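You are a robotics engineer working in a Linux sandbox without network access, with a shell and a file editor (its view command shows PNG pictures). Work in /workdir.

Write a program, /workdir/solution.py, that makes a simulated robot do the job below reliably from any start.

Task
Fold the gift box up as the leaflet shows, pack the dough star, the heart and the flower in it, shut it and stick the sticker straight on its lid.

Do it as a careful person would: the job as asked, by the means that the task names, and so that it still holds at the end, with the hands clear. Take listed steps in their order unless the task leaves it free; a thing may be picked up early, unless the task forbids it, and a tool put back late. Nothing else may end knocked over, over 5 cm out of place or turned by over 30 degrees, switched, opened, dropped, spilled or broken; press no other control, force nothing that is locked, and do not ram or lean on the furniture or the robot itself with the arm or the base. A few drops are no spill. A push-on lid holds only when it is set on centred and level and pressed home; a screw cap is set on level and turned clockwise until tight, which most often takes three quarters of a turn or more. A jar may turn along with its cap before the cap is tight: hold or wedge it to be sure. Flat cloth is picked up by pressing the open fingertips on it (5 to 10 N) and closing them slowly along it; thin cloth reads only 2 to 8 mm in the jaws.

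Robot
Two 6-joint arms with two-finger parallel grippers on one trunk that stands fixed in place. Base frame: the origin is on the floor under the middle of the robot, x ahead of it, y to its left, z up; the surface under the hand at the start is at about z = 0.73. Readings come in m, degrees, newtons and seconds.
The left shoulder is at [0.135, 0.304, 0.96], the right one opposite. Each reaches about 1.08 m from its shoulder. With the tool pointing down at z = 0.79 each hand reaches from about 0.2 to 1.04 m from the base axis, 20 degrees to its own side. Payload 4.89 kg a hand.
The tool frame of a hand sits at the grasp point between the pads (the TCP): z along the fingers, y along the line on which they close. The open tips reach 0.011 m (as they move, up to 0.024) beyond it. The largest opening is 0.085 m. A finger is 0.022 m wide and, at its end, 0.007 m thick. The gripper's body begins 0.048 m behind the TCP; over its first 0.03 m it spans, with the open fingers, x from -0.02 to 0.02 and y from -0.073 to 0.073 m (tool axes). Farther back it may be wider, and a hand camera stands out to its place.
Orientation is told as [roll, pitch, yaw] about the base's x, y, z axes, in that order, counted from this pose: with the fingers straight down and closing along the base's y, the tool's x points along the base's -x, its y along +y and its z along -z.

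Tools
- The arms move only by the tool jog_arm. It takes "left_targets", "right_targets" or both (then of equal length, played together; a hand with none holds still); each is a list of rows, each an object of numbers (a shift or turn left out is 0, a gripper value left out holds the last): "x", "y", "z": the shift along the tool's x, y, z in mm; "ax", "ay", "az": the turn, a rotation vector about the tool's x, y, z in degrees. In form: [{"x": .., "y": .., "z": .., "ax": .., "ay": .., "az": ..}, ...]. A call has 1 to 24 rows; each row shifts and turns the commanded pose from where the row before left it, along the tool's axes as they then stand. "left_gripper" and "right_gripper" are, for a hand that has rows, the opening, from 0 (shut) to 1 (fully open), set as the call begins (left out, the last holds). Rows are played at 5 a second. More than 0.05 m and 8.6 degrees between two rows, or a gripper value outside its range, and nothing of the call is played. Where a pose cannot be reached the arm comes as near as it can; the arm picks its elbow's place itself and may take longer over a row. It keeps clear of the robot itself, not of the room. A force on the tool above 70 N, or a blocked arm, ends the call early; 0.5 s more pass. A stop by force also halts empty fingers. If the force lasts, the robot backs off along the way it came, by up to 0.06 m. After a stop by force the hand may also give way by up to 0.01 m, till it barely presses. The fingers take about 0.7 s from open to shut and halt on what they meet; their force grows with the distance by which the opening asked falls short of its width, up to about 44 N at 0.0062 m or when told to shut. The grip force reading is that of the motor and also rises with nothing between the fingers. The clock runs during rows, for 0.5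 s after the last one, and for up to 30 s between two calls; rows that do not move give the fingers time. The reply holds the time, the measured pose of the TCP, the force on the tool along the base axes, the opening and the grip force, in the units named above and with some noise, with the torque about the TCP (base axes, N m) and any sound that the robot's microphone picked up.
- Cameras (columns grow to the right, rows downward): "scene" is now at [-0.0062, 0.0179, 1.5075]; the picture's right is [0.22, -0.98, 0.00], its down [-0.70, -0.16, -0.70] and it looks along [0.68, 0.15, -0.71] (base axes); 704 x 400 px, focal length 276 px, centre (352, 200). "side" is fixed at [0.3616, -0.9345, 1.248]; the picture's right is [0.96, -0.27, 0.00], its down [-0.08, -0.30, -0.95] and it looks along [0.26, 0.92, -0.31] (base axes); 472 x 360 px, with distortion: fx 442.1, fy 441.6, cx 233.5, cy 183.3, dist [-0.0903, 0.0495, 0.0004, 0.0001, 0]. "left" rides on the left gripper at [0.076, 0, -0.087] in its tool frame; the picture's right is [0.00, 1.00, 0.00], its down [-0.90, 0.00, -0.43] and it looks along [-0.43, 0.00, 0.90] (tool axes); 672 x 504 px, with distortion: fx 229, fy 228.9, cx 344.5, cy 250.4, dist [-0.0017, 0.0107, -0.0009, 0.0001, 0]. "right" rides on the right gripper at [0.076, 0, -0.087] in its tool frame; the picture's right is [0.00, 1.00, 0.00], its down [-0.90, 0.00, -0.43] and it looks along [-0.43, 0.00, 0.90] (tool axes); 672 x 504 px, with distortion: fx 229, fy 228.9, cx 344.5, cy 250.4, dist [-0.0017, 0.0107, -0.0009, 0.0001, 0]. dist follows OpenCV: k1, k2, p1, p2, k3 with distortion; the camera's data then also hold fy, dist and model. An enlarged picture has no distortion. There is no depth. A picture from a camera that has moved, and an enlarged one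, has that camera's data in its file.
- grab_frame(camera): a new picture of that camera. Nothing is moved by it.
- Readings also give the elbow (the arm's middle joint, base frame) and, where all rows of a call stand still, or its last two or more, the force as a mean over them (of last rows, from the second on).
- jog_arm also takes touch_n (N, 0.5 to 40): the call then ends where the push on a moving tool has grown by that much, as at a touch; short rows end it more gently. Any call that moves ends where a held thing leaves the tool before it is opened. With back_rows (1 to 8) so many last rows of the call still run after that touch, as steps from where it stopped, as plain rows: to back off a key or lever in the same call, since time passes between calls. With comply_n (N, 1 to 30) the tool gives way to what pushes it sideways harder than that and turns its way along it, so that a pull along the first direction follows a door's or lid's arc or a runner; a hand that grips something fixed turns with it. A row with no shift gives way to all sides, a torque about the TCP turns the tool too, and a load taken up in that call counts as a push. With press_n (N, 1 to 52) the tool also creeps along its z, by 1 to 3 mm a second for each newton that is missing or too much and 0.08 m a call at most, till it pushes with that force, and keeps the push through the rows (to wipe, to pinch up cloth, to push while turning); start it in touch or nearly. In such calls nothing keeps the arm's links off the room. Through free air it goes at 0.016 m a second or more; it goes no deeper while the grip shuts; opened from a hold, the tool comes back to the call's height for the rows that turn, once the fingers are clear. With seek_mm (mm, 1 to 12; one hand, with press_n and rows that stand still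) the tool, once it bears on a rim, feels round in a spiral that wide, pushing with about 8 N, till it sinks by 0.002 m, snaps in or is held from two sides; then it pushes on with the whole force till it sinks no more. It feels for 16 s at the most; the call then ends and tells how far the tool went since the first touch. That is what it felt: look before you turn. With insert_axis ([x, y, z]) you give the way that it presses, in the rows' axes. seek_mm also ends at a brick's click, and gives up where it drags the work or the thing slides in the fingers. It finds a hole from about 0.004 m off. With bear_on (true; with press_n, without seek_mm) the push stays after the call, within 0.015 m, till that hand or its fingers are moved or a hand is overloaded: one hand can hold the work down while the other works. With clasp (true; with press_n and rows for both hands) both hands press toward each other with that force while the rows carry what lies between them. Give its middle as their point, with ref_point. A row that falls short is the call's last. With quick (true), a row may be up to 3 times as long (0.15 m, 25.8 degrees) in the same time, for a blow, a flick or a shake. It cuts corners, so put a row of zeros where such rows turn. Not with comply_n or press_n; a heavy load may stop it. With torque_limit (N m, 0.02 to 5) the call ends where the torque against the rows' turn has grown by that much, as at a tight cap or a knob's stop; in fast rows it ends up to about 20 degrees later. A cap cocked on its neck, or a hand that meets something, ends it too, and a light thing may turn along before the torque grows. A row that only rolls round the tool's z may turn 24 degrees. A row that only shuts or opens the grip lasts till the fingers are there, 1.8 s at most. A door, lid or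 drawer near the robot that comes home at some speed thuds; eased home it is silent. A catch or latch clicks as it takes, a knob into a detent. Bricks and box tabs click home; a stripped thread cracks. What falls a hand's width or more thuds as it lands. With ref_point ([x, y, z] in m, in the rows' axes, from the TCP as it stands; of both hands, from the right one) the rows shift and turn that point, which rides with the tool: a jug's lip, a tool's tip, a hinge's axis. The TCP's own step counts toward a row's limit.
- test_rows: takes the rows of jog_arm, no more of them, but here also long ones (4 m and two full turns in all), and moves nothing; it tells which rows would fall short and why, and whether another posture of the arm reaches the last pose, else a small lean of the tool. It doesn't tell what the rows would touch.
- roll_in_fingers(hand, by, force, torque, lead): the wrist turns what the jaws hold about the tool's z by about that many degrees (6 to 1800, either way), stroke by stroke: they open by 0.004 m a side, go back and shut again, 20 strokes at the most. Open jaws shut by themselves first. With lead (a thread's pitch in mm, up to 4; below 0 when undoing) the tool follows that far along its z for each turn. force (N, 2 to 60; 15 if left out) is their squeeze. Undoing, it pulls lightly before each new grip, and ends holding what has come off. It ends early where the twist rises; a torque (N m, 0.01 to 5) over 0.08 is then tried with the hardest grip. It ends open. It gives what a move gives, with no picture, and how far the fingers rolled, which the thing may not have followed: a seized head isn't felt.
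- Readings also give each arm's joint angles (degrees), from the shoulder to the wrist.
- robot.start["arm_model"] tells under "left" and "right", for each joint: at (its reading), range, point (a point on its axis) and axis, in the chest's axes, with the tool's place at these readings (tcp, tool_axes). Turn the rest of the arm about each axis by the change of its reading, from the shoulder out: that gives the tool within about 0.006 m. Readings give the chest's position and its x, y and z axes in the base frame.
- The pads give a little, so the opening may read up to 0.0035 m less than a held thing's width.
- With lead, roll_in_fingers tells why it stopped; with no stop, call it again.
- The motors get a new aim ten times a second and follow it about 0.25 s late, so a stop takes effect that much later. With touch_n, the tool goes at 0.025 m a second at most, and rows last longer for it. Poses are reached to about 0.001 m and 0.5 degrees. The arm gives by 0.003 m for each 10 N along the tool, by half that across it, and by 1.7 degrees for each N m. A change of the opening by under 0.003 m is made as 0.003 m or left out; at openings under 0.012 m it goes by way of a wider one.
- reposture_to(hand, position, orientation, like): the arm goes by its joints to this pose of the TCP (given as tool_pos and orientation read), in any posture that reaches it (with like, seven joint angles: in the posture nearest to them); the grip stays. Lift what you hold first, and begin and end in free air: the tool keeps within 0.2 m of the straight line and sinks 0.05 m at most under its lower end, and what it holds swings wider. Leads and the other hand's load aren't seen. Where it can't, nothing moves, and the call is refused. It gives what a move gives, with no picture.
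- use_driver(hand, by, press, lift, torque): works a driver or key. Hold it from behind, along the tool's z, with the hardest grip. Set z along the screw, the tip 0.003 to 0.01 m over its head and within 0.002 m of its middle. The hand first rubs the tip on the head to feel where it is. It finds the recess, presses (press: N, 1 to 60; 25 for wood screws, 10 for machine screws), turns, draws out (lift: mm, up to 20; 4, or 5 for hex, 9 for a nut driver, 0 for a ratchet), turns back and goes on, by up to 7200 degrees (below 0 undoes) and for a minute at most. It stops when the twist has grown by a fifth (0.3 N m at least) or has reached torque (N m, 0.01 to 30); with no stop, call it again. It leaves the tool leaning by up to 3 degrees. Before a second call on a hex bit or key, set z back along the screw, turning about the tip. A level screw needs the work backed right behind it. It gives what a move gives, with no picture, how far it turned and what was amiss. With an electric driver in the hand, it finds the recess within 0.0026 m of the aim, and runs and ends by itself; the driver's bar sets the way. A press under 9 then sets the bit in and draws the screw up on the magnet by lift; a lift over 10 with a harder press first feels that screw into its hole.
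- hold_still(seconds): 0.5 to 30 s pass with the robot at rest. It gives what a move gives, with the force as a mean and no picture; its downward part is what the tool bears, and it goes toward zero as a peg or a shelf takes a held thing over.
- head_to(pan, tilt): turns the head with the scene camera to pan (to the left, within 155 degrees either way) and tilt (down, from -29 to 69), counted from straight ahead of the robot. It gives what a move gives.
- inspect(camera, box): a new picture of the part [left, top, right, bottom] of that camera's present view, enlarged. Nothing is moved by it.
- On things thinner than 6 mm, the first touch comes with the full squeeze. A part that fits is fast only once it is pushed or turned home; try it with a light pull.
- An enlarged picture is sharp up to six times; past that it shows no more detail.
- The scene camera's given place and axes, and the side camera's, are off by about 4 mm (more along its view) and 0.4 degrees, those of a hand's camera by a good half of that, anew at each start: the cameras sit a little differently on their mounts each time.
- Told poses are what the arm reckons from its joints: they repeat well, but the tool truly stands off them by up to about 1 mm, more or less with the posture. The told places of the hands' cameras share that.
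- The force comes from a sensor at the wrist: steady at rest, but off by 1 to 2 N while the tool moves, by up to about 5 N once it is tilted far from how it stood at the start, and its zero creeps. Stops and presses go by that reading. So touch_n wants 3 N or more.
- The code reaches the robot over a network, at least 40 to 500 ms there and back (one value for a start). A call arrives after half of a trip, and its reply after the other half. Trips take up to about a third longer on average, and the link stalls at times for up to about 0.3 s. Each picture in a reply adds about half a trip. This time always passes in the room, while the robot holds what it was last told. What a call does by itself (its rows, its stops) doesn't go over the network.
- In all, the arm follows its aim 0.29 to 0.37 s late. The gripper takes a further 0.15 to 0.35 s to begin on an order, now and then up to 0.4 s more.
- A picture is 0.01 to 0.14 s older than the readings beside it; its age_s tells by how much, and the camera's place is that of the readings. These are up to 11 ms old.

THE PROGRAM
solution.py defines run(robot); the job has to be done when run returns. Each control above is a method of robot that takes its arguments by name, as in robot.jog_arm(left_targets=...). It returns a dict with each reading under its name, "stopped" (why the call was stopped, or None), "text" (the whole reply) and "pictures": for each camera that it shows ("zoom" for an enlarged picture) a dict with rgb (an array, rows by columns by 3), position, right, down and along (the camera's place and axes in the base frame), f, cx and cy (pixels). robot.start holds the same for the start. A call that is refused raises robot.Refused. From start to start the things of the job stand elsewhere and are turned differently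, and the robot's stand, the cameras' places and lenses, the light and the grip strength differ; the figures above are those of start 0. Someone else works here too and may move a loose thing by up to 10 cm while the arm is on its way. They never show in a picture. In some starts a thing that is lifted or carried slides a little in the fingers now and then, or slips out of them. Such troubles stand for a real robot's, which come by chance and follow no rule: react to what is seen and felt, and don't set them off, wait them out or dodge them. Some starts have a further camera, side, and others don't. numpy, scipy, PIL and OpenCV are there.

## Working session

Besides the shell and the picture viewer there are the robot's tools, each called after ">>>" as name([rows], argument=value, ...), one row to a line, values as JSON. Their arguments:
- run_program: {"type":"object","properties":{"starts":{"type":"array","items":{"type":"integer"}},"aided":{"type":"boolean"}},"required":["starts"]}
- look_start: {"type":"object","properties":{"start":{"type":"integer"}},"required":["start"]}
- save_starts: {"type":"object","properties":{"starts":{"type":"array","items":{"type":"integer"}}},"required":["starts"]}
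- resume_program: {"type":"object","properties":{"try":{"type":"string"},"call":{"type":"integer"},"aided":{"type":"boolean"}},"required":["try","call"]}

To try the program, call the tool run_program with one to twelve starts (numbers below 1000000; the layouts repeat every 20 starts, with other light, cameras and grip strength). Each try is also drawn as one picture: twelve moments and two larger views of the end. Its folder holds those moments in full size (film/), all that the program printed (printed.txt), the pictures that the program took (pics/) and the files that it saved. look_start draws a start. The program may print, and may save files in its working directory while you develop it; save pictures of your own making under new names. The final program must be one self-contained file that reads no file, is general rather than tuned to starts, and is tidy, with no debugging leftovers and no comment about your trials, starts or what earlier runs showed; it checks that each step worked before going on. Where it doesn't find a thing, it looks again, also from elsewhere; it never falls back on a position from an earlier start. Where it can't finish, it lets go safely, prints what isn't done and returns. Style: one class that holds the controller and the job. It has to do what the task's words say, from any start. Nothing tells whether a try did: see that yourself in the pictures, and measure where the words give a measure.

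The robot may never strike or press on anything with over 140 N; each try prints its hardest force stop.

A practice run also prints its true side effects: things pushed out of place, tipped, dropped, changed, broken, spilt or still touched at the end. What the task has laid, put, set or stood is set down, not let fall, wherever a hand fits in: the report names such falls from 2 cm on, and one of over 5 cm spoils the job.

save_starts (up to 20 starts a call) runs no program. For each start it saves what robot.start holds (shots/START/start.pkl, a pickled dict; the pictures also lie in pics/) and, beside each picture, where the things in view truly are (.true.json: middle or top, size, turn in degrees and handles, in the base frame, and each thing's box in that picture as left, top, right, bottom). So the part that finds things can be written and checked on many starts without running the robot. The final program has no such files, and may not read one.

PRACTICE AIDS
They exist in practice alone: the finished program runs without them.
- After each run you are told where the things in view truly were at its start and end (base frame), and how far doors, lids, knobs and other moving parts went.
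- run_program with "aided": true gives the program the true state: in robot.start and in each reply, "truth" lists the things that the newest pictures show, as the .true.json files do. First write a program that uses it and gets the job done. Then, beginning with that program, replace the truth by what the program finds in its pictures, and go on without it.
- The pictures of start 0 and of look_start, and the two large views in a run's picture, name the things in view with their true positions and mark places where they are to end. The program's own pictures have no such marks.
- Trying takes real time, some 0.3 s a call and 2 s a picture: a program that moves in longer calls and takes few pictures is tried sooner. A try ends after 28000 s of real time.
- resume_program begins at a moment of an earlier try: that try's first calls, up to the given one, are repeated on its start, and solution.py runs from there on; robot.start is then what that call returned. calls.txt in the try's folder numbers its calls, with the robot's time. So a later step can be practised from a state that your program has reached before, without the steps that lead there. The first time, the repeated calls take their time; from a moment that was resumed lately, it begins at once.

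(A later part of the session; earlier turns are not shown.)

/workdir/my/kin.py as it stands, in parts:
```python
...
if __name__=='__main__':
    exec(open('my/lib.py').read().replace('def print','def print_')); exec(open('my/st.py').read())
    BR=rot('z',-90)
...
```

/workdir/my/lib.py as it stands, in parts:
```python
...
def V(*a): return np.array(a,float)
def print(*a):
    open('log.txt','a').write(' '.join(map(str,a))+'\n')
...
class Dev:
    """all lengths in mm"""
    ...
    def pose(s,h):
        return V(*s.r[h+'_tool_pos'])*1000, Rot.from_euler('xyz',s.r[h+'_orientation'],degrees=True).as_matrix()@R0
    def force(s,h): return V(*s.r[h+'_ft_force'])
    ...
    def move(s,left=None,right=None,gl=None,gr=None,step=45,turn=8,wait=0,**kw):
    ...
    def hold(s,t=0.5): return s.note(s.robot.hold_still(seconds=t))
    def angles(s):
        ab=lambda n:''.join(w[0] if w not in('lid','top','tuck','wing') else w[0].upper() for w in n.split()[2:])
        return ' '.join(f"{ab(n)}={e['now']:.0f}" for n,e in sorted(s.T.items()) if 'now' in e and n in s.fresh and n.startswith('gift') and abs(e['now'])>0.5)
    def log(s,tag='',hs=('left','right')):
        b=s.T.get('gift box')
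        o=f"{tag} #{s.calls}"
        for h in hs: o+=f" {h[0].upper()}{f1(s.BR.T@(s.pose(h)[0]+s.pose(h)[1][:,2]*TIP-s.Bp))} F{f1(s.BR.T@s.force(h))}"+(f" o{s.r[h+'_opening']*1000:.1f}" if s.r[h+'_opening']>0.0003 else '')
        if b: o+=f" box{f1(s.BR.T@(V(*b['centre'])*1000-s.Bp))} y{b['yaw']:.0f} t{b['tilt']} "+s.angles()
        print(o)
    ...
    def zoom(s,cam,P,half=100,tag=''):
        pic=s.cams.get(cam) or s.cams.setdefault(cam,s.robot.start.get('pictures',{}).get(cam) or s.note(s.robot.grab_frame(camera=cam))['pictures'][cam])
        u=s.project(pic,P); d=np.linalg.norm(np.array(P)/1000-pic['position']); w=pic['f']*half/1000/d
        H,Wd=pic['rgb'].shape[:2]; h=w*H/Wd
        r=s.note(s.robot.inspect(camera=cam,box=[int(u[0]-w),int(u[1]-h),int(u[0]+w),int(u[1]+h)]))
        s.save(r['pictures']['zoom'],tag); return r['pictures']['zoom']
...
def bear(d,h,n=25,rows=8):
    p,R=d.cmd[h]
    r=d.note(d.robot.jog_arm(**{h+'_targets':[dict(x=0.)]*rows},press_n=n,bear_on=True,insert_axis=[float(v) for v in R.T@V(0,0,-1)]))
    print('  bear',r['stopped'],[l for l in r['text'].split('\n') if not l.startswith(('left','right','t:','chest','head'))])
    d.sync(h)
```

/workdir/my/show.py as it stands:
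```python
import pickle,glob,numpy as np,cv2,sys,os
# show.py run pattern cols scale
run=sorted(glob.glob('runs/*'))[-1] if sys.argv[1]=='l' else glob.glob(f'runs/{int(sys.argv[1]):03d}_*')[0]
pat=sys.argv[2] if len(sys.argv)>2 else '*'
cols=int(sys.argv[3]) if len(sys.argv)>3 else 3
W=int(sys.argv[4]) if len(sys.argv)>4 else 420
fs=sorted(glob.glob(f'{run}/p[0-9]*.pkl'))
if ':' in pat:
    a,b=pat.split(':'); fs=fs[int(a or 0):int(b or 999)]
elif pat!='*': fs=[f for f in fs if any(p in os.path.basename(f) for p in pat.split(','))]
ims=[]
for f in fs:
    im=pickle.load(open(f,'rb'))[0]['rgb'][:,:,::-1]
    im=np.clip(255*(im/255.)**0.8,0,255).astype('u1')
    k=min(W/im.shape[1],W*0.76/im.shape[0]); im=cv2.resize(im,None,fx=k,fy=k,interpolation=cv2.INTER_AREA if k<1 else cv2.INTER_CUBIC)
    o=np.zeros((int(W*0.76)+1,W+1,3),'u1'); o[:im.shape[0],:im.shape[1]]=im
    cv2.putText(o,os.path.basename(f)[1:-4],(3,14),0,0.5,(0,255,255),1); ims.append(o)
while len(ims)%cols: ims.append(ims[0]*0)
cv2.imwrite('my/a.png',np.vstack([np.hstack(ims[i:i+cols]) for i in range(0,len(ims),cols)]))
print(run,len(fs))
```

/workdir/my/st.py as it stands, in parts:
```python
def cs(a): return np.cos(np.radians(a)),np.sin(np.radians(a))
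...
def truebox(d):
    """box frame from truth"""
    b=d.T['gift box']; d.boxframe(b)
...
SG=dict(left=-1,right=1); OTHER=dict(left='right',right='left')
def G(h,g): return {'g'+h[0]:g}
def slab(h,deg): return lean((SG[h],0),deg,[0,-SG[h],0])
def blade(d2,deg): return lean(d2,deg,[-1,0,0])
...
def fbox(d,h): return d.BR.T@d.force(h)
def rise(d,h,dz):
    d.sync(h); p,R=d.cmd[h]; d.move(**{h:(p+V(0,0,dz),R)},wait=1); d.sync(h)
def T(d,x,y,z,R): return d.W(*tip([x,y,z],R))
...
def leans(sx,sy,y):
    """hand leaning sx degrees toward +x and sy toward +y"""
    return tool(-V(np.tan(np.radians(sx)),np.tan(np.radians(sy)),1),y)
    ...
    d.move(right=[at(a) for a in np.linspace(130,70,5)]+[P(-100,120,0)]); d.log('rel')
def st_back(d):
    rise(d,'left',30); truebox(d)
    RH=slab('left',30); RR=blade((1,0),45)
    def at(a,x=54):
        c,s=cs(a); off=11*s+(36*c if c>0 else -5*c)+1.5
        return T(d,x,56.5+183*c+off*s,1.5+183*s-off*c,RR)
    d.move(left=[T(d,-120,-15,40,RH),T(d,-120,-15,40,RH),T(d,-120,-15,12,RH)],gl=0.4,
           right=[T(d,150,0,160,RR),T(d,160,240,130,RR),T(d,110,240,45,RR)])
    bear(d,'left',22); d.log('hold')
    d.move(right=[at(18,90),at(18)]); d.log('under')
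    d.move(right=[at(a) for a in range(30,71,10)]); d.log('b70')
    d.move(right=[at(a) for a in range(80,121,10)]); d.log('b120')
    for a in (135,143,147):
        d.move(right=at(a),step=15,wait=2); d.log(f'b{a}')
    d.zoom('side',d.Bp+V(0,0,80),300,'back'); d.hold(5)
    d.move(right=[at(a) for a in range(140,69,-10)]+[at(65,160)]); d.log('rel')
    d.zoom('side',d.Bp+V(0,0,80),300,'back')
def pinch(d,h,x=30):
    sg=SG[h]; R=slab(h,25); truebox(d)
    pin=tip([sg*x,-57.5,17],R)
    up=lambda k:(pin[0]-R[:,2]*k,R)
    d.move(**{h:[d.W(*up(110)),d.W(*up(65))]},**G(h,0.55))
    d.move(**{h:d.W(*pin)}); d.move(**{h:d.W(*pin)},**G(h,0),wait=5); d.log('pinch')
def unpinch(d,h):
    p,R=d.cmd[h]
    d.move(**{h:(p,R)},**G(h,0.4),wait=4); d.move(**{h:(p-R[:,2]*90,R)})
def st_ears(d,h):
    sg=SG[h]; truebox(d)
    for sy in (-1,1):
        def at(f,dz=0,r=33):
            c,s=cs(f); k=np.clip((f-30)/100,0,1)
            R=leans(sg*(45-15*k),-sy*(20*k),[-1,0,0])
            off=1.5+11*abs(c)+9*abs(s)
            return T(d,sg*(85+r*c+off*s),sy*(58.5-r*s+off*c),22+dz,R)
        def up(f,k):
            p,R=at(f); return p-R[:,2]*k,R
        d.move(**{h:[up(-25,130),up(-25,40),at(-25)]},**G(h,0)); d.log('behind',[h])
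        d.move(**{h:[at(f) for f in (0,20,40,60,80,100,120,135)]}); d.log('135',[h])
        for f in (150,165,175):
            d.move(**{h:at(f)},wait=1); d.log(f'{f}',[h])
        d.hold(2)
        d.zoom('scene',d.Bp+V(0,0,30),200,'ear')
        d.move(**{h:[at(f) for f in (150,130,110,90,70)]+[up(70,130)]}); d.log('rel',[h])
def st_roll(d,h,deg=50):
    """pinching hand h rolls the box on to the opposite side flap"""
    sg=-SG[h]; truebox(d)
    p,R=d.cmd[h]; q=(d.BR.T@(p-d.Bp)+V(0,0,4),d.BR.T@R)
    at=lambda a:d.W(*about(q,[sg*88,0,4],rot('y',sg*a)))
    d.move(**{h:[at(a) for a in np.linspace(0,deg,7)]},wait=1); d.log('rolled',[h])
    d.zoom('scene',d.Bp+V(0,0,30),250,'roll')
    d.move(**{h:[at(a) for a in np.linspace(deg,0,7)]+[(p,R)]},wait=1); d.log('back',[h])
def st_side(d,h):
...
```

```bash
cd /workdir && python3 - <<'E'
s=open('my/st.py').read()
a=s.index('def st_back'); b=s.index("def pinch")
s=s[:a]+'''def st_back(d,top=150,secs=8):
    rise(d,'left',30); truebox(d)
    RH=slab('left',30)
    def at(a,x=54,r=183,t=45):
        c,s=cs(a); off=11*s+(36*c if c>0 else -7*cs(t)[1]*c)+1.5
        return T(d,x,56.5+r*c+off*s,1.5+r*s-off*c,blade((1,0),t))
    RR=blade((1,0),45)
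    d.move(left=[T(d,-130,-15,40,RH),T(d,-130,-15,40,RH),T(d,-130,-15,12,RH)],gl=0.4,
           right=[T(d,150,0,160,RR),T(d,160,240,130,RR),T(d,110,240,45,RR)])
    bear(d,'left',22); d.log('hold')
    d.move(right=[at(17,90),at(17)]); d.log('under',['right'])
    d.move(right=[at(a) for a in range(30,121,10)]); d.log('b120',['right'])
    def low(a,r=40):
        c,s=cs(a); return T(d,5,56.5+r*c+1.5*s+11,1.5+r*s-1.5*c,blade((1,0),0))
    d.move(right=[at(122,45,140,35),at(125,30,100,22),at(128,15,65,10),low(132)],step=25); d.log('b132',['right'])
    for k in range(8):
        a=140 if k==0 else top
        p,R=low(a); F=max(0,fbox(d,'right')[2])
        d.move(right=(p-V(0,0,0.3*F),R),wait=2); d.log(f'b{a}',['right'])
        if k and d.pose('right')[0][2]<p[2]+0.7: break
    d.zoom('scene',d.Bp+V(0,0,30),250,'back'); d.hold(secs); d.log('held',['right'])
    d.move(right=[low(a) for a in (140,130)]+[at(125,15,65,10),at(120,15,100,10),at(110,15,150,10),at(100,15,190,10),at(85,15,190,10),at(70,15,190,10),at(70,15,250,10)]); d.log('rel',[])
'''+s[b:]
open('my/st.py','w').write(s)
E
cat > my/e3.py <<'E'
def run(robot):
    d=Dev(robot); truebox(d)
    st_back(d)
    d.move(right=T(d,160,0,200,blade((1,0),20)))
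    for i in range(4): d.hold(8); d.log('wait',[])
E
python3 - <<'E'
s=open('/workdir/my/lib.py').read()
s=s.replace("abs(e['now'])>0.5","abs(e['now'])>2.5")
open('/workdir/my/lib.py','w').write(s)
E
my/b
```

```text
(no output)
```

>>> resume_program(try="022_start3", call=19, aided=true)

```text
start 3: the program ran to its end; ended at 121 s after 23 calls; force stops 0; side effects: home box left side is still touched; picture: runs/025_start3/film.png
truly, at the start (base frame, m): gift box middle [0.649, 0.024, 0.731], turned -80.0 degrees; dough star middle [0.665, 0.351, 0.739], turned -47.0 degrees; gift box inside top [0.653, 0.024, 0.733], turned -80.0 degrees; heart middle [0.76, 0.276, 0.739], turned -90.0 degrees; flower middle [0.918, 0.359, 0.739], turned -170.0 degrees; sticker middle [0.847, -0.273, 0.805], turned -109.0 degrees; gift box right front ear middle [0.585, -0.098, 0.731], turned to -0.0 degrees (shut 90.0, open 0.0); gift box front wall middle [0.566, 0.01, 0.731], turned to 0.0 degrees (shut 90.0, open 0.0); gift box right outer wall middle [0.668, -0.091, 0.731], turned to -0.0 degrees (shut 90.0, open 0.0); gift box right wall top middle [0.673, -0.121, 0.731], turned to 0.0 degrees (shut 90.0, open 0.0); gift box right inner wall middle [0.678, -0.151, 0.731], turned to 0.0 degrees (shut 90.0, open 0.0); leg piece middle [0.629, 0.499, 0.735], turned 25.0 degrees; gift box right back ear middle [0.748, -0.071, 0.731], turned to 0.0 degrees (shut 90.0, open 0.0); dough bead middle [0.71, 0.485, 0.748], turned 90.0 degrees; gift box left front ear middle [0.549, 0.118, 0.731], turned to -0.0 degrees (shut 90.0, open 0.0); gift box back wall middle [0.732, 0.038, 0.731], turned to -0.0 degrees (shut 90.0, open 0.0)
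truly, at the end (base frame, m): gift box middle [0.602, 0.003, 0.732], turned -86.0 degrees; dough star middle [0.665, 0.351, 0.739], turned -47.0 degrees; gift box inside top [0.606, 0.003, 0.733], turned -86.0 degrees; heart middle [0.76, 0.276, 0.739], turned -90.0 degrees; flower middle [0.918, 0.359, 0.739], turned -170.0 degrees; sticker middle [0.847, -0.273, 0.805], turned -109.0 degrees; gift box left wall top middle [0.593, 0.149, 0.731], turned to 2.0 degrees (shut 90.0, open 0.0); gift box left outer wall middle [0.595, 0.118, 0.731], turned to -0.2 degrees (shut 90.0, open 0.0); gift box left inner wall middle [0.591, 0.179, 0.733], turned to 0.5 degrees (shut 90.0, open 0.0); gift box left front ear middle [0.534, 0.108, 0.757], turned to -0.7 degrees (shut 90.0, open 0.0); gift box left back ear middle [0.658, 0.115, 0.758], turned to -14.1 degrees (shut 90.0, open 0.0); gift box left lid wing middle [0.654, 0.103, 0.843], turned to 0.3 degrees (shut 90.0, open 0.0); gift box right lid wing middle [0.667, -0.09, 0.843], turned to 0.3 degrees (shut 90.0, open 0.0); gift box front wall middle [0.542, -0.001, 0.758], turned to 80.7 degrees (shut 90.0, open 0.0); gift box back wall middle [0.659, 0.006, 0.759], turned to 88.6 degrees (shut 90.0, open 0.0); gift box lid middle [0.66, 0.006, 0.842], turned to 1.3 degrees (shut 90.0, open 0.0)
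truly, parts that move: gift box right front ear turns from 90 (shut) to 0 (open) degrees: -0 at the start, -8.1 to -0 on the way, -0.8 at the end; gift box front wall turns from 90 (shut) to 0 (open) degrees: 0 at the start, 0 to 138.6 on the way, 80.7 at the end; gift box right outer wall turns from 90 (shut) to 0 (open) degrees: -0 at the start, -0 to 1.1 on the way, 0.1 at the end; gift box right wall top turns from 90 (shut) to 0 (open) degrees: 0 at the start, -0.3 to 0 on the way, -0.3 at the end; gift box right inner wall turns from 90 (shut) to 0 (open) degrees: 0 at the start, 0 to 0.3 on the way, 0.3 at the end; gift box right back ear turns from 90 (shut) to 0 (open) degrees: 0 at the start, -29.8 to 0.3 on the way, -29.8 at the end; gift box left front ear turns from 90 (shut) to 0 (open) degrees: -0 at the start, -8.1 to -0 on the way, -0.7 at the end; gift box back wall turns from 90 (shut) to 0 (open) degrees: -0 at the start, -0 to 148.6 on the way, 88.6 at the end
```

```bash
cd /workdir && my/l
```

```text
  bear None []
hold #3 L(-129.7,-14.0,6.9) F(0.2,-0.6,21.5) o34.9 R(109.0,240.1,44.4) F(1.2,0.5,0.6) box(0.0,0.0,2.0) y-87 t0 fw=81
under #4 R(54.4,243.8,17.4) F(4.3,2.1,0.6) box(0.1,1.0,5.0) y-86 t3 fw=81
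b120 #5 R(53.2,-23.0,167.0) F(1.2,2.2,0.6) box(0.1,2.0,2.0) y-86 t0 fw=81 L=9
b132 #6 R(4.0,42.5,33.5) F(1.8,1.7,2.1) box(-0.8,3.0,2.0) y-86 t0 bw=133 fw=81
b140 #7 R(4.1,39.2,30.3) F(1.1,4.6,6.3) box(-0.8,3.0,1.0) y-86 t0 bw=138 fw=81 lbe=-4 rbe=-4
b150 #8 R(3.8,37.0,27.8) F(2.5,7.5,12.7) box(-0.8,3.0,1.0) y-86 t0 bw=143 fw=81 lbe=-11 rbe=-11
b150 #9 R(4.0,35.7,26.5) F(3.0,3.0,14.7) box(-0.8,3.0,1.0) y-86 t0 bw=145 fw=81 lbe=-18 rbe=-18
b150 #10 R(4.2,35.3,25.5) F(3.1,2.6,14.2) box(-0.8,3.0,1.0) y-86 t0 bw=147 fw=81 lbe=-23 rbe=-23
b150 #11 R(4.1,35.0,25.0) F(3.3,2.0,13.7) box(-0.8,3.0,1.0) y-86 t0 bw=147 fw=81 lbe=-26 rbe=-26
b150 #12 R(4.1,34.9,24.7) F(3.1,1.6,13.0) box(-0.8,3.0,1.0) y-86 t0 bw=148 fw=81 lbe=-28 rbe=-28
b150 #13 R(4.1,34.8,24.5) F(3.0,1.5,12.8) box(-0.8,3.0,1.0) y-86 t0 bw=148 fw=81 lbe=-28 rbe=-28
b150 #14 R(3.9,34.8,24.5) F(2.9,1.4,12.6) box(-0.8,3.0,1.0) y-86 t0 bw=148 fw=81 lbe=-28 rbe=-28
held #17 R(3.9,34.7,24.2) F(2.8,1.4,12.1) box(-0.8,3.0,1.0) y-86 t0 bw=149 fw=81 lbe=-30 rbe=-30
rel #18 box(-0.9,2.0,2.0) y-86 t0 bw=89 fw=81 lbe=-14
wait #20 box(-0.9,2.0,2.0) y-86 t0 bw=89 fw=81 lbe=-14
wait #21 box(-0.9,2.0,2.0) y-86 t0 bw=89 fw=81 lbe=-14
wait #22 box(-0.9,2.0,2.0) y-86 t0 bw=89 fw=81 lbe=-14
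wait #23 box(-0.9,2.0,2.0) y-86 t0 bw=89 fw=81 lbe=-14
```

```bash
cd /workdir && python3 - <<'E'
s=open('my/st.py').read()
a=s.index('def st_ears'); b=s.index("def st_roll")
s=s[:a]+'''def st_ears(d,h):
    sg=SG[h]; truebox(d)
    for sy in (-1,1):
        def at(f,r=33):
            c,s=cs(f); k=np.clip((f-30)/100,0,1)
            R=leans(sg*(45-15*k),-sy*(18*k),[-1,0,0])
            off=1.5+11*abs(c)+9*abs(s)
            return T(d,sg*(85+r*c+off*s),sy*(57-r*s+off*c),15,R)
        def up(f,k):
            p,R=at(f); return p-R[:,2]*k,R
        f0=-20 if sy<0 else -35
        d.move(**{h:[up(f0,130),up(f0,40),at(f0)]+[at(f) for f in (-10,10,30,50,70,90,110,130,145,160,170)]},**G(h,0),wait=10); d.log('170',[h])
        d.move(**{h:[at(f) for f in (150,130,110,90,70)]+[up(70,130)]}); d.log('rel',[h])
'''+s[b:]
s=s.replace("    d.zoom('scene',d.Bp+V(0,0,30),250,'roll')\n","")
open('my/st.py','w').write(s)
E
cat > my/e3.py <<'E'
def run(robot):
    d=Dev(robot); truebox(d)
    rise(d,'left',40)
    d.move(right=T(d,200,-50,200,blade((1,0),30)),left=T(d,-120,-50,150,slab('left',25)))
    pinch(d,'left'); st_ears(d,'right')
    unpinch(d,'left'); d.move(left=T(d,-220,-50,200,blade((-1,0),30)))
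    pinch(d,'right'); st_ears(d,'left')
    d.move(left=T(d,-300,0,200,blade((-1,0),30)))
    st_roll(d,'right'); st_side(d,'left')
E
my/b; sed -n '37,42p' runs/025_start3/calls.txt
```

```text
37 83.2 s jog_arm
38 85.9 s jog_arm
39 94.6 s hold_still
40 103.4 s hold_still
41 112.1 s hold_still
42 120.8 s hold_still
```

>>> resume_program(try="025_start3", call=38, aided=true)

```text
start 3: the program ran to its end; ended at 188 s after 50 calls; force stops 0; side effects: home box front is still touched; picture: runs/026_start3/film.png
truly, at the start (base frame, m): gift box middle [0.649, 0.024, 0.731], turned -80.0 degrees; dough star middle [0.665, 0.351, 0.739], turned -47.0 degrees; gift box inside top [0.653, 0.024, 0.733], turned -80.0 degrees; heart middle [0.76, 0.276, 0.739], turned -90.0 degrees; flower middle [0.918, 0.359, 0.739], turned -170.0 degrees; sticker middle [0.847, -0.273, 0.805], turned -109.0 degrees; gift box right front ear middle [0.585, -0.098, 0.731], turned to -0.0 degrees (shut 90.0, open 0.0); gift box front wall middle [0.566, 0.01, 0.731], turned to 0.0 degrees (shut 90.0, open 0.0); gift box right outer wall middle [0.668, -0.091, 0.731], turned to -0.0 degrees (shut 90.0, open 0.0); gift box right wall top middle [0.673, -0.121, 0.731], turned to 0.0 degrees (shut 90.0, open 0.0); gift box right inner wall middle [0.678, -0.151, 0.731], turned to 0.0 degrees (shut 90.0, open 0.0); leg piece middle [0.629, 0.499, 0.735], turned 25.0 degrees; gift box right back ear middle [0.748, -0.071, 0.731], turned to 0.0 degrees (shut 90.0, open 0.0); dough bead middle [0.71, 0.485, 0.748], turned 90.0 degrees; gift box left front ear middle [0.549, 0.118, 0.731], turned to -0.0 degrees (shut 90.0, open 0.0); gift box back wall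 middle [0.732, 0.038, 0.731], turned to -0.0 degrees (shut 90.0, open 0.0)
truly, at the end (base frame, m): gift box middle [0.6, 0.004, 0.732], turned -86.0 degrees; dough star middle [0.665, 0.351, 0.739], turned -47.0 degrees; gift box inside top [0.604, 0.004, 0.733], turned -86.0 degrees; heart middle [0.76, 0.276, 0.739], turned -90.0 degrees; flower middle [0.918, 0.359, 0.739], turned -170.0 degrees; sticker middle [0.847, -0.273, 0.805], turned -109.0 degrees; gift box front wall middle [0.544, -0.001, 0.759], turned to 90.0 degrees (shut 90.0, open 0.0); gift box right front ear middle [0.574, -0.081, 0.758], turned to 95.8 degrees (shut 90.0, open 0.0); gift box right outer wall middle [0.608, -0.112, 0.732], turned to 0.4 degrees (shut 90.0, open 0.0); gift box right back ear middle [0.642, -0.079, 0.761], turned to 89.5 degrees (shut 90.0, open 0.0); gift box back wall middle [0.66, 0.008, 0.759], turned to 82.2 degrees (shut 90.0, open 0.0); gift box right wall top middle [0.611, -0.143, 0.732], turned to -0.1 degrees (shut 90.0, open 0.0); gift box left front ear middle [0.562, 0.086, 0.759], turned to 89.4 degrees (shut 90.0, open 0.0); gift box left lid wing middle [0.664, 0.105, 0.842], turned to 0.3 degrees (shut 90.0, open 0.0); gift box left inner wall middle [0.593, 0.101, 0.794], turned to 60.4 degrees (shut 90.0, open 0.0); gift box lid middle [0.671, 0.008, 0.841], turned to 0.4 degrees (shut 90.0, open 0.0)
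truly, parts that move: gift box right front ear turns from 90 (shut) to 0 (open) degrees: -0 at the start, -0.8 to 167.4 on the way, 95.8 at the end; gift box front wall turns from 90 (shut) to 0 (open) degrees: 0 at the start, 0 to 90.3 on the way, 90 at the end; gift box right outer wall turns from 90 (shut) to 0 (open) degrees: -0 at the start, -0 to 0.4 on the way, 0.4 at the end; gift box right wall top turns from 90 (shut) to 0 (open) degrees: 0 at the start, -0.1 to 0 on the way, -0.1 at the end; gift box right inner wall turns from 90 (shut) to 0 (open) degrees: 0 at the start, 0 to 0.3 on the way, 0.3 at the end; gift box right back ear turns from 90 (shut) to 0 (open) degrees: 0 at the start, -29.8 to 158.7 on the way, 89.5 at the end; gift box left front ear turns from 90 (shut) to 0 (open) degrees: -0 at the start, -0.8 to 165.6 on the way, 89.4 at the end; gift box back wall turns from 90 (shut) to 0 (open) degrees: -0 at the start, -0 to 148.6 on the way, 82.2 at the end
```

```bash
cd /workdir && my/l | sed 's/ box([^)]*)//; s/ t0//'; python3 my/show.py l '*' 4 400
```

```text
  STOP row 2 (left hand): the held thing left the tool; the comman
pinch #5 L(-29.6,-57.8,17.3) F(1.1,0.4,0.9) o2.9 R(199.5,-49.5,199.7) F(0.4,0.3,0.2) y-86 bw=87 fw=90 lbe=-14
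170 #7 R(55.2,-37.9,14.8) F(1.1,2.2,-0.1) y-86 bw=84 fw=90 rbe=-14 rfe=167
rel #8 R(190.3,-18.6,115.1) F(1.2,0.9,0.1) y-86 bw=84 fw=90 lbe=-14 rfe=96
170 #10 R(55.3,36.8,15.2) F(1.9,-1.0,0.6) y-86 bw=79 fw=90 rbe=158 rfe=96
rel #11 R(190.2,16.9,114.9) F(1.0,0.1,0.4) y-86 bw=79 fw=90 lbe=-14 rfe=96
pinch #17 L(-219.5,-50.8,200.1) F(0.2,0.4,0.6) o33.9 R(29.8,-58.9,16.2) F(1.3,0.7,0.4) o2.9 y-86 bw=79 fw=90 rbe=90 rfe=96
170 #19 L(-54.7,-37.6,15.2) F(1.1,1.8,0.9) y-86 bw=79 fw=90 lbe=-14 lfe=166 rbe=90 rfe=96
rel #20 L(-190.4,-17.7,115.1) F(0.5,0.4,0.2) y-86 bw=79 fw=90 lfe=94 rbe=90 rfe=96
170 #22 L(-54.5,37.5,15.5) F(-0.7,-1.4,0.8) y-86 bw=79 fw=90 lbe=162 lfe=94 rbe=90 rfe=96
rel #23 L(-190.5,18.4,115.9) F(1.5,0.3,0.3) y-86 bw=79 fw=90 lfe=94 rbe=90 rfe=96
rolled #25 R(-25.5,-56.4,105.4) F(0.9,-0.2,0.5) o2.9 y-86 t50 bw=79 fw=90 lbe=91 lfe=93 rbe=90 rfe=96
back #26 R(29.6,-56.9,16.2) F(0.7,0.3,0.6) o2.9 y-86 bw=79 fw=90 lbe=91 lfe=93 rbe=90 rfe=96
under #27 L(-195.7,-0.3,7.5) F(0.6,0.6,1.3) y-86 bw=79 fw=90 lfe=93 low=20 rbe=90 rfe=96
80 #28 L(-119.7,-0.3,90.8) F(-1.2,-0.2,-0.4) y-86 fw=90 lbe=91 lfe=93 liw=6 low=73 lwT=7 rbe=90 rfe=96
back #29 L(-144.6,0.4,86.8) F(-0.0,-0.3,0.1) y-86 fw=90 lbe=91 lfe=93 liw=5 low=63 lwT=5 rbe=90 rfe=96
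open #30 L(-150.8,0.5,84.0) F(-0.1,-0.4,0.1) o48.3 y-86 fw=90 lbe=91 lfe=93 liw=5 low=72 lwT=6 rbe=90 rfe=96
90 #31 L(-126.2,-0.2,90.6) F(-0.6,0.3,0.0) o48.3 y-86 fw=90 lbe=91 lfe=93 liw=4 low=86 lwT=5 rbe=90 rfe=96
b30 #32 L(-101.3,0.0,88.5) F(-2.9,-0.5,0.5) o48.3 y-86 fw=90 lbe=91 lfe=93 liw=13 low=91 lwT=16 rbe=90 rfe=96
b60 #33 L(-84.3,-0.3,76.4) F(-2.6,-0.1,1.7) o48.6 y-86 fw=90 lbe=92 lfe=93 liw=13 low=91 lwT=39 rbe=90 rfe=96
b90 #34 L(-75.5,-0.4,56.9) F(-0.5,0.2,3.1) o49.3 y-86 fw=90 lbe=95 lfe=93 liw=16 low=90 lwT=70 rbe=90 rfe=96
z45 #37 L(-73.2,-0.6,44.1) F(-0.0,-0.7,4.2) o49.9 y-86 fw=90 lbe=97 lfe=93 liw=33 low=90 lwT=76 rbe=90 rfe=96
z32 #38 L(-73.4,-0.3,31.5) F(1.0,-0.7,4.9) o50.9 y-86 bw=81 fw=90 lbe=95 lfe=93 liw=57 low=90 lwT=74 rfe=96
z20 #39 L(-73.4,-0.6,18.5) F(0.8,-0.1,2.4) o49.6 y-86 bw=82 fw=90 lbe=89 lfe=93 liw=69 low=88 lwT=75 rfe=96
g33 #42 L(-76.7,-0.4,20.3) F(1.7,-0.1,0.4) o35.2 y-86 bw=82 fw=90 lbe=89 lfe=93 liw=76 low=88 lwT=73 rfe=96
g22 #44 L(-80.5,-0.3,20.4) F(2.6,-0.3,0.4) o24.3 y-86 bw=82 fw=90 lbe=89 lfe=92 liw=88 low=89 lwT=72 rfe=96
g0 #46 L(-84.6,-0.1,19.9) F(-1.6,1.1,0.5) o9.3 y-86 fw=90 lbe=90 lfe=90 liw=110 low=90 lwT=70 rbe=90 rfe=96
open #48 L(-84.2,-0.2,20.3) F(0.8,-0.6,0.8) o34.6 y-86 fw=90 lbe=89 lfe=89 liw=94 low=88 lwT=64 rbe=90 rfe=96
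away #49 L(-199.8,-0.0,159.7) F(0.5,0.2,-0.2) o33.9 y-86 bw=82 fw=90 lfe=89 liw=60 rbe=90 rfe=96
runs/026_start3 4
```

View /workdir/my/a.png

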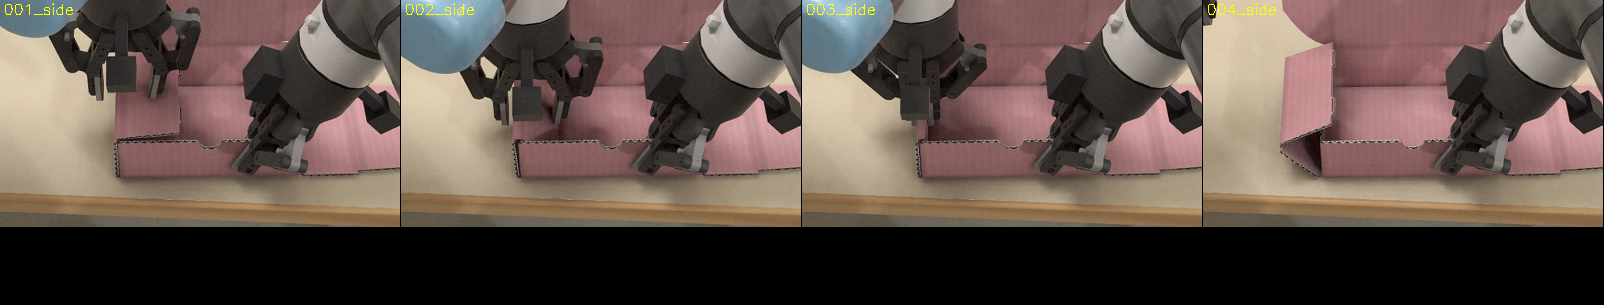

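```bash
cd /workdir && cat > my/e3.py <<'E'
def run(robot):
    d=Dev(robot); truebox(d); h='left'
    p,R=d.cmd[h]
    for k in (3,6,9,12):
        r=d.move(left=(p-V(0,0,k),R),wait=2); d.log(f'down{k}',[h])
    print([l for l in r['text'].split('\n') if not l.startswith(('left','right','t:','chest','head'))])
    d.move(left=(p-V(0,0,4),R))
    d.move(left=(p-V(0,0,4),R),gl=0.4,wait=4); d.log('open',[h])
    d.move(left=[(p+V(0,0,100),R),(p+V(0,120,130),R)]); d.log('away',[h])
    d.zoom('scene',d.Bp+V(0,0,30),200,'side')
E
my/b; sed -n '82,87p' runs/026_start3/calls.txt
```

```text
82 179.6 s jog_arm
83 180.6 s jog_arm
84 183.1 s jog_arm
85 183.3 s inspect
86 185.9 s jog_arm
87 187.7 s jog_arm
```

>>> resume_program(try="026_start3", call=84, aided=true)

```text
start 3: the program ran to its end; ended at 195 s after 9 calls; force stops 0; side effects: home box front is still touched; picture: runs/027_start3/film.png
truly, at the start (base frame, m): gift box middle [0.649, 0.024, 0.731], turned -80.0 degrees; dough star middle [0.665, 0.351, 0.739], turned -47.0 degrees; gift box inside top [0.653, 0.024, 0.733], turned -80.0 degrees; heart middle [0.76, 0.276, 0.739], turned -90.0 degrees; flower middle [0.918, 0.359, 0.739], turned -170.0 degrees; sticker middle [0.847, -0.273, 0.805], turned -109.0 degrees; gift box right front ear middle [0.585, -0.098, 0.731], turned to -0.0 degrees (shut 90.0, open 0.0); gift box front wall middle [0.566, 0.01, 0.731], turned to 0.0 degrees (shut 90.0, open 0.0); gift box right outer wall middle [0.668, -0.091, 0.731], turned to -0.0 degrees (shut 90.0, open 0.0); gift box right wall top middle [0.673, -0.121, 0.731], turned to 0.0 degrees (shut 90.0, open 0.0); gift box right inner wall middle [0.678, -0.151, 0.731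], turned to 0.0 degrees (shut 90.0, open 0.0); leg piece middle [0.629, 0.499, 0.735], turned 25.0 degrees; gift box right back ear middle [0.748, -0.071, 0.731], turned to 0.0 degrees (shut 90.0, open 0.0); dough bead middle [0.71, 0.485, 0.748], turned 90.0 degrees; gift box left front ear middle [0.549, 0.118, 0.731], turned to -0.0 degrees (shut 90.0, open 0.0); gift box back wall middle [0.732, 0.038, 0.731], turned to -0.0 degrees (shut 90.0, open 0.0)
truly, at the end (base frame, m): gift box middle [0.6, 0.004, 0.732], turned -86.0 degrees; dough star middle [0.665, 0.351, 0.739], turned -47.0 degrees; gift box inside top [0.604, 0.004, 0.733], turned -86.0 degrees; heart middle [0.76, 0.276, 0.739], turned -90.0 degrees; flower middle [0.918, 0.359, 0.739], turned -170.0 degrees; sticker middle [0.847, -0.273, 0.805], turned -109.0 degrees; gift box front wall middle [0.544, 0.0, 0.759], turned to 89.9 degrees (shut 90.0, open 0.0); gift box right front ear middle [0.574, -0.081, 0.758], turned to 95.8 degrees (shut 90.0, open 0.0); gift box right outer wall middle [0.608, -0.112, 0.732], turned to 0.4 degrees (shut 90.0, open 0.0); gift box right back ear middle [0.641, -0.079, 0.761], turned to 89.5 degrees (shut 90.0, open 0.0); gift box back wall middle [0.66, 0.008, 0.759], turned to 82.4 degrees (shut 90.0, open 0.0); gift box right wall top middle [0.61, -0.143, 0.732], turned to -0.1 degrees (shut 90.0, open 0.0); gift box left front ear middle [0.562, 0.086, 0.758], turned to 89.4 degrees (shut 90.0, open 0.0); gift box left lid wing middle [0.664, 0.105, 0.842], turned to 0.3 degrees (shut 90.0, open 0.0); gift box left inner wall middle [0.593, 0.101, 0.792], turned to 65.0 degrees (shut 90.0, open 0.0); gift box left wall top middle [0.592, 0.126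, 0.779], turned to 41.1 degrees (shut 90.0, open 0.0)
truly, parts that move: gift box right front ear turns from 90 (shut) to 0 (open) degrees: -0 at the start, -0.7 to 167.4 on the way, 95.8 at the end; gift box front wall turns from 90 (shut) to 0 (open) degrees: 0 at the start, 0 to 90.3 on the way, 89.9 at the end; gift box right outer wall turns from 90 (shut) to 0 (open) degrees: -0 at the start, -0 to 0.4 on the way, 0.4 at the end; gift box right wall top turns from 90 (shut) to 0 (open) degrees: 0 at the start, -0.1 to 0 on the way, -0.1 at the end; gift box right inner wall turns from 90 (shut) to 0 (open) degrees: 0 at the start, 0 to 0.3 on the way, 0.3 at the end; gift box right back ear turns from 90 (shut) to 0 (open) degrees: 0 at the start, -14.2 to 158.7 on the way, 89.5 at the end; gift box left front ear turns from 90 (shut) to 0 (open) degrees: -0 at the start, -0.7 to 165.6 on the way, 89.4 at the end; gift box back wall turns from 90 (shut) to 0 (open) degrees: -0 at the start, -0 to 88.6 on the way, 82.4 at the end
```

```bash
cd /workdir && my/l | sed 's/ t0//'; python3 my/show.py l '*' 1 600
```

```text
down3 #1 L(-85.1,0.2,18.8) F(-1.2,-0.1,4.6) o9.3 box(0.0,0.0,2.0) y-86 fw=90 lbe=90 lfe=90 liw=110 low=90 lwT=70 rbe=90 rfe=96
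down6 #2 L(-85.1,0.2,18.8) F(-2.0,-2.1,12.1) o9.3 box(0.0,0.0,2.0) y-86 fw=90 lbe=90 lfe=90 liw=110 low=90 lwT=70 rbe=90 rfe=96
down9 #3 L(-85.1,0.3,18.8) F(-2.5,-3.1,16.6) o9.3 box(0.0,0.0,2.0) y-86 fw=90 lbe=90 lfe=90 liw=110 low=90 lwT=70 rbe=90 rfe=96
down12 #4 L(-85.0,0.4,18.8) F(-3.5,-5.0,24.2) o9.3 box(0.0,0.0,2.0) y-86 fw=90 lbe=90 lfe=90 liw=110 low=90 lwT=70 rbe=90 rfe=96
[]
open #6 L(-85.0,0.3,19.0) F(1.0,-0.4,0.7) o34.6 box(-1.0,0.1,2.0) y-86 fw=90 lbe=89 lfe=89 liw=96 low=88 lwT=64 rbe=90 rfe=96
away #7 L(-205.6,9.0,150.7) F(0.2,-0.6,0.0) o33.9 box(-1.0,0.1,2.0) y-86 bw=82 fw=90 lfe=89 liw=65 lwT=41 rbe=90 rfe=96
runs/027_start3 1
```

View /workdir/my/a.png

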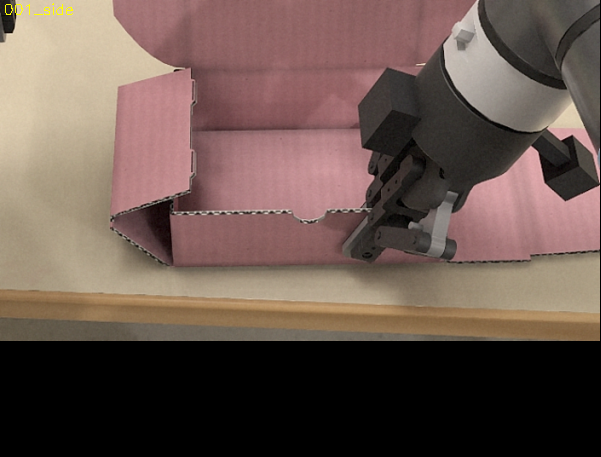

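```bash
cd /workdir && cat > my/e3.py <<'E'
def run(robot):
    d=Dev(robot); truebox(d); h='left'
    p,R=d.cmd[h]
    for k in (12,15,18,21,24):
        r=d.move(left=(p-V(0,0,k),R),wait=2); d.log(f'down{k}',[h])
        if d.force(h)[2]>48: break
    d.move(left=(p-V(0,0,4),R))
    d.move(left=(p-V(0,0,4),R),gl=0.4,wait=4); d.log('open',[h])
    d.move(left=[(p+V(0,0,100),R),(p+V(0,120,130),R)]); d.log('away',[h])
    d.zoom('scene',d.Bp+V(0,0,30),200,'side')
E
my/b
```

```text
(no output)
```

>>> resume_program(try="026_start3", call=84, aided=true)

```text
start 3: the program ran to its end; ended at 197 s after 10 calls; force stops 0; side effects: home box front is still touched; picture: runs/028_start3/film.png
truly, at the start (base frame, m): gift box middle [0.649, 0.024, 0.731], turned -80.0 degrees; dough star middle [0.665, 0.351, 0.739], turned -47.0 degrees; gift box inside top [0.653, 0.024, 0.733], turned -80.0 degrees; heart middle [0.76, 0.276, 0.739], turned -90.0 degrees; flower middle [0.918, 0.359, 0.739], turned -170.0 degrees; sticker middle [0.847, -0.273, 0.805], turned -109.0 degrees; gift box right front ear middle [0.585, -0.098, 0.731], turned to -0.0 degrees (shut 90.0, open 0.0); gift box front wall middle [0.566, 0.01, 0.731], turned to 0.0 degrees (shut 90.0, open 0.0); gift box right outer wall middle [0.668, -0.091, 0.731], turned to -0.0 degrees (shut 90.0, open 0.0); gift box right wall top middle [0.673, -0.121, 0.731], turned to 0.0 degrees (shut 90.0, open 0.0); gift box right inner wall middle [0.678, -0.151, 0.731], turned to 0.0 degrees (shut 90.0, open 0.0); leg piece middle [0.629, 0.499, 0.735], turned 25.0 degrees; gift box right back ear middle [0.748, -0.071, 0.731], turned to 0.0 degrees (shut 90.0, open 0.0);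 dough bead middle [0.71, 0.485, 0.748], turned 90.0 degrees; gift box left front ear middle [0.549, 0.118, 0.731], turned to -0.0 degrees (shut 90.0, open 0.0); gift box back wall middle [0.732, 0.038, 0.731], turned to -0.0 degrees (shut 90.0, open 0.0)
truly, at the end (base frame, m): gift box middle [0.6, 0.004, 0.732], turned -86.0 degrees; dough star middle [0.665, 0.351, 0.739], turned -47.0 degrees; gift box inside top [0.604, 0.004, 0.733], turned -86.0 degrees; heart middle [0.76, 0.276, 0.739], turned -90.0 degrees; flower middle [0.918, 0.359, 0.739], turned -170.0 degrees; sticker middle [0.847, -0.273, 0.805], turned -109.0 degrees; gift box front wall middle [0.544, 0.0, 0.759], turned to 90.2 degrees (shut 90.0, open 0.0); gift box right front ear middle [0.574, -0.081, 0.758], turned to 95.8 degrees (shut 90.0, open 0.0); gift box right back ear middle [0.639, -0.079, 0.759], turned to 89.5 degrees (shut 90.0, open 0.0); gift box right outer wall middle [0.608, -0.112, 0.732], turned to 0.4 degrees (shut 90.0, open 0.0); gift box back wall middle [0.657, 0.008, 0.759], turned to 87.9 degrees (shut 90.0, open 0.0); gift box right wall top middle [0.61, -0.143, 0.732], turned to -0.1 degrees (shut 90.0, open 0.0); gift box left front ear middle [0.562, 0.086, 0.758], turned to 89.5 degrees (shut 90.0, open 0.0); gift box left lid wing middle [0.653, 0.104, 0.843], turned to 0.3 degrees (shut 90.0, open 0.0); gift box left inner wall middle [0.594, 0.085, 0.761], turned to 100.0 degrees (shut 90.0, open 0.0); gift box left wall top middle [0.594, 0.088, 0.787], turned to 79.1 degrees (shut 90.0, open 0.0)
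truly, parts that move: gift box right front ear turns from 90 (shut) to 0 (open) degrees: -0 at the start, -0 to 95.8 on the way, 95.8 at the end; gift box front wall turns from 90 (shut) to 0 (open) degrees: 0 at the start, 0 to 90.3 on the way, 90.2 at the end; gift box right outer wall turns from 90 (shut) to 0 (open) degrees: -0 at the start, -0 to 0.4 on the way, 0.4 at the end; gift box right wall top turns from 90 (shut) to 0 (open) degrees: 0 at the start, -0.1 to 0 on the way, -0.1 at the end; gift box right inner wall turns from 90 (shut) to 0 (open) degrees: 0 at the start, 0 to 0 on the way, 0 at the end; gift box right back ear turns from 90 (shut) to 0 (open) degrees: 0 at the start, 0 to 89.5 on the way, 89.5 at the end; gift box left front ear turns from 90 (shut) to 0 (open) degrees: -0 at the start, -0 to 89.8 on the way, 89.5 at the end; gift box back wall turns from 90 (shut) to 0 (open) degrees: -0 at the start, -0 to 87.9 on the way, 87.9 at the end
```

```bash
cd /workdir && my/l | sed 's/ t0//'
```

```text
down12 #1 L(-84.7,0.3,18.8) F(-3.4,-5.2,24.1) o9.3 box(0.0,0.0,2.0) y-86 bw=83 fw=90 lfe=90 liw=110 low=90 lwT=70 rbe=90 rfe=96
down15 #2 L(-84.7,0.4,18.7) F(-4.6,-7.2,30.9) o9.3 box(0.0,0.0,2.0) y-86 bw=83 fw=90 lfe=90 liw=110 low=90 lwT=70 rbe=90 rfe=96
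down18 #3 L(-84.6,0.6,18.3) F(-5.6,-6.5,36.3) o9.3 box(0.0,0.0,2.0) y-86 bw=83 fw=90 lfe=90 liw=108 low=90 lwT=72 rbe=90 rfe=96
down21 #4 L(-84.8,1.0,15.4) F(-5.9,-6.2,37.5) o9.3 box(0.0,0.0,2.0) y-86 bw=83 fw=90 lfe=90 liw=104 low=90 lwT=76 rbe=90 rfe=96
  TXT heard: click, click
down24 #5 L(-84.9,1.4,13.0) F(-5.7,-5.2,37.8) o9.3 box(0.0,0.0,2.0) y-86 bw=83 fw=90 lfe=90 liw=101 low=90 lwT=80 rbe=90 rfe=96
open #7 L(-85.6,-0.1,15.9) F(0.4,-0.6,0.0) o34.6 box(0.0,0.0,2.0) y-86 bw=88 fw=90 lfe=90 liw=100 low=90 lwT=79 rbe=90 rfe=96
away #8 L(-205.6,8.6,150.6) F(0.5,-0.9,0.2) o34.6 box(-1.0,0.1,2.0) y-86 bw=88 fw=90 lfe=90 liw=100 lwT=79 rbe=90 rfe=96
```

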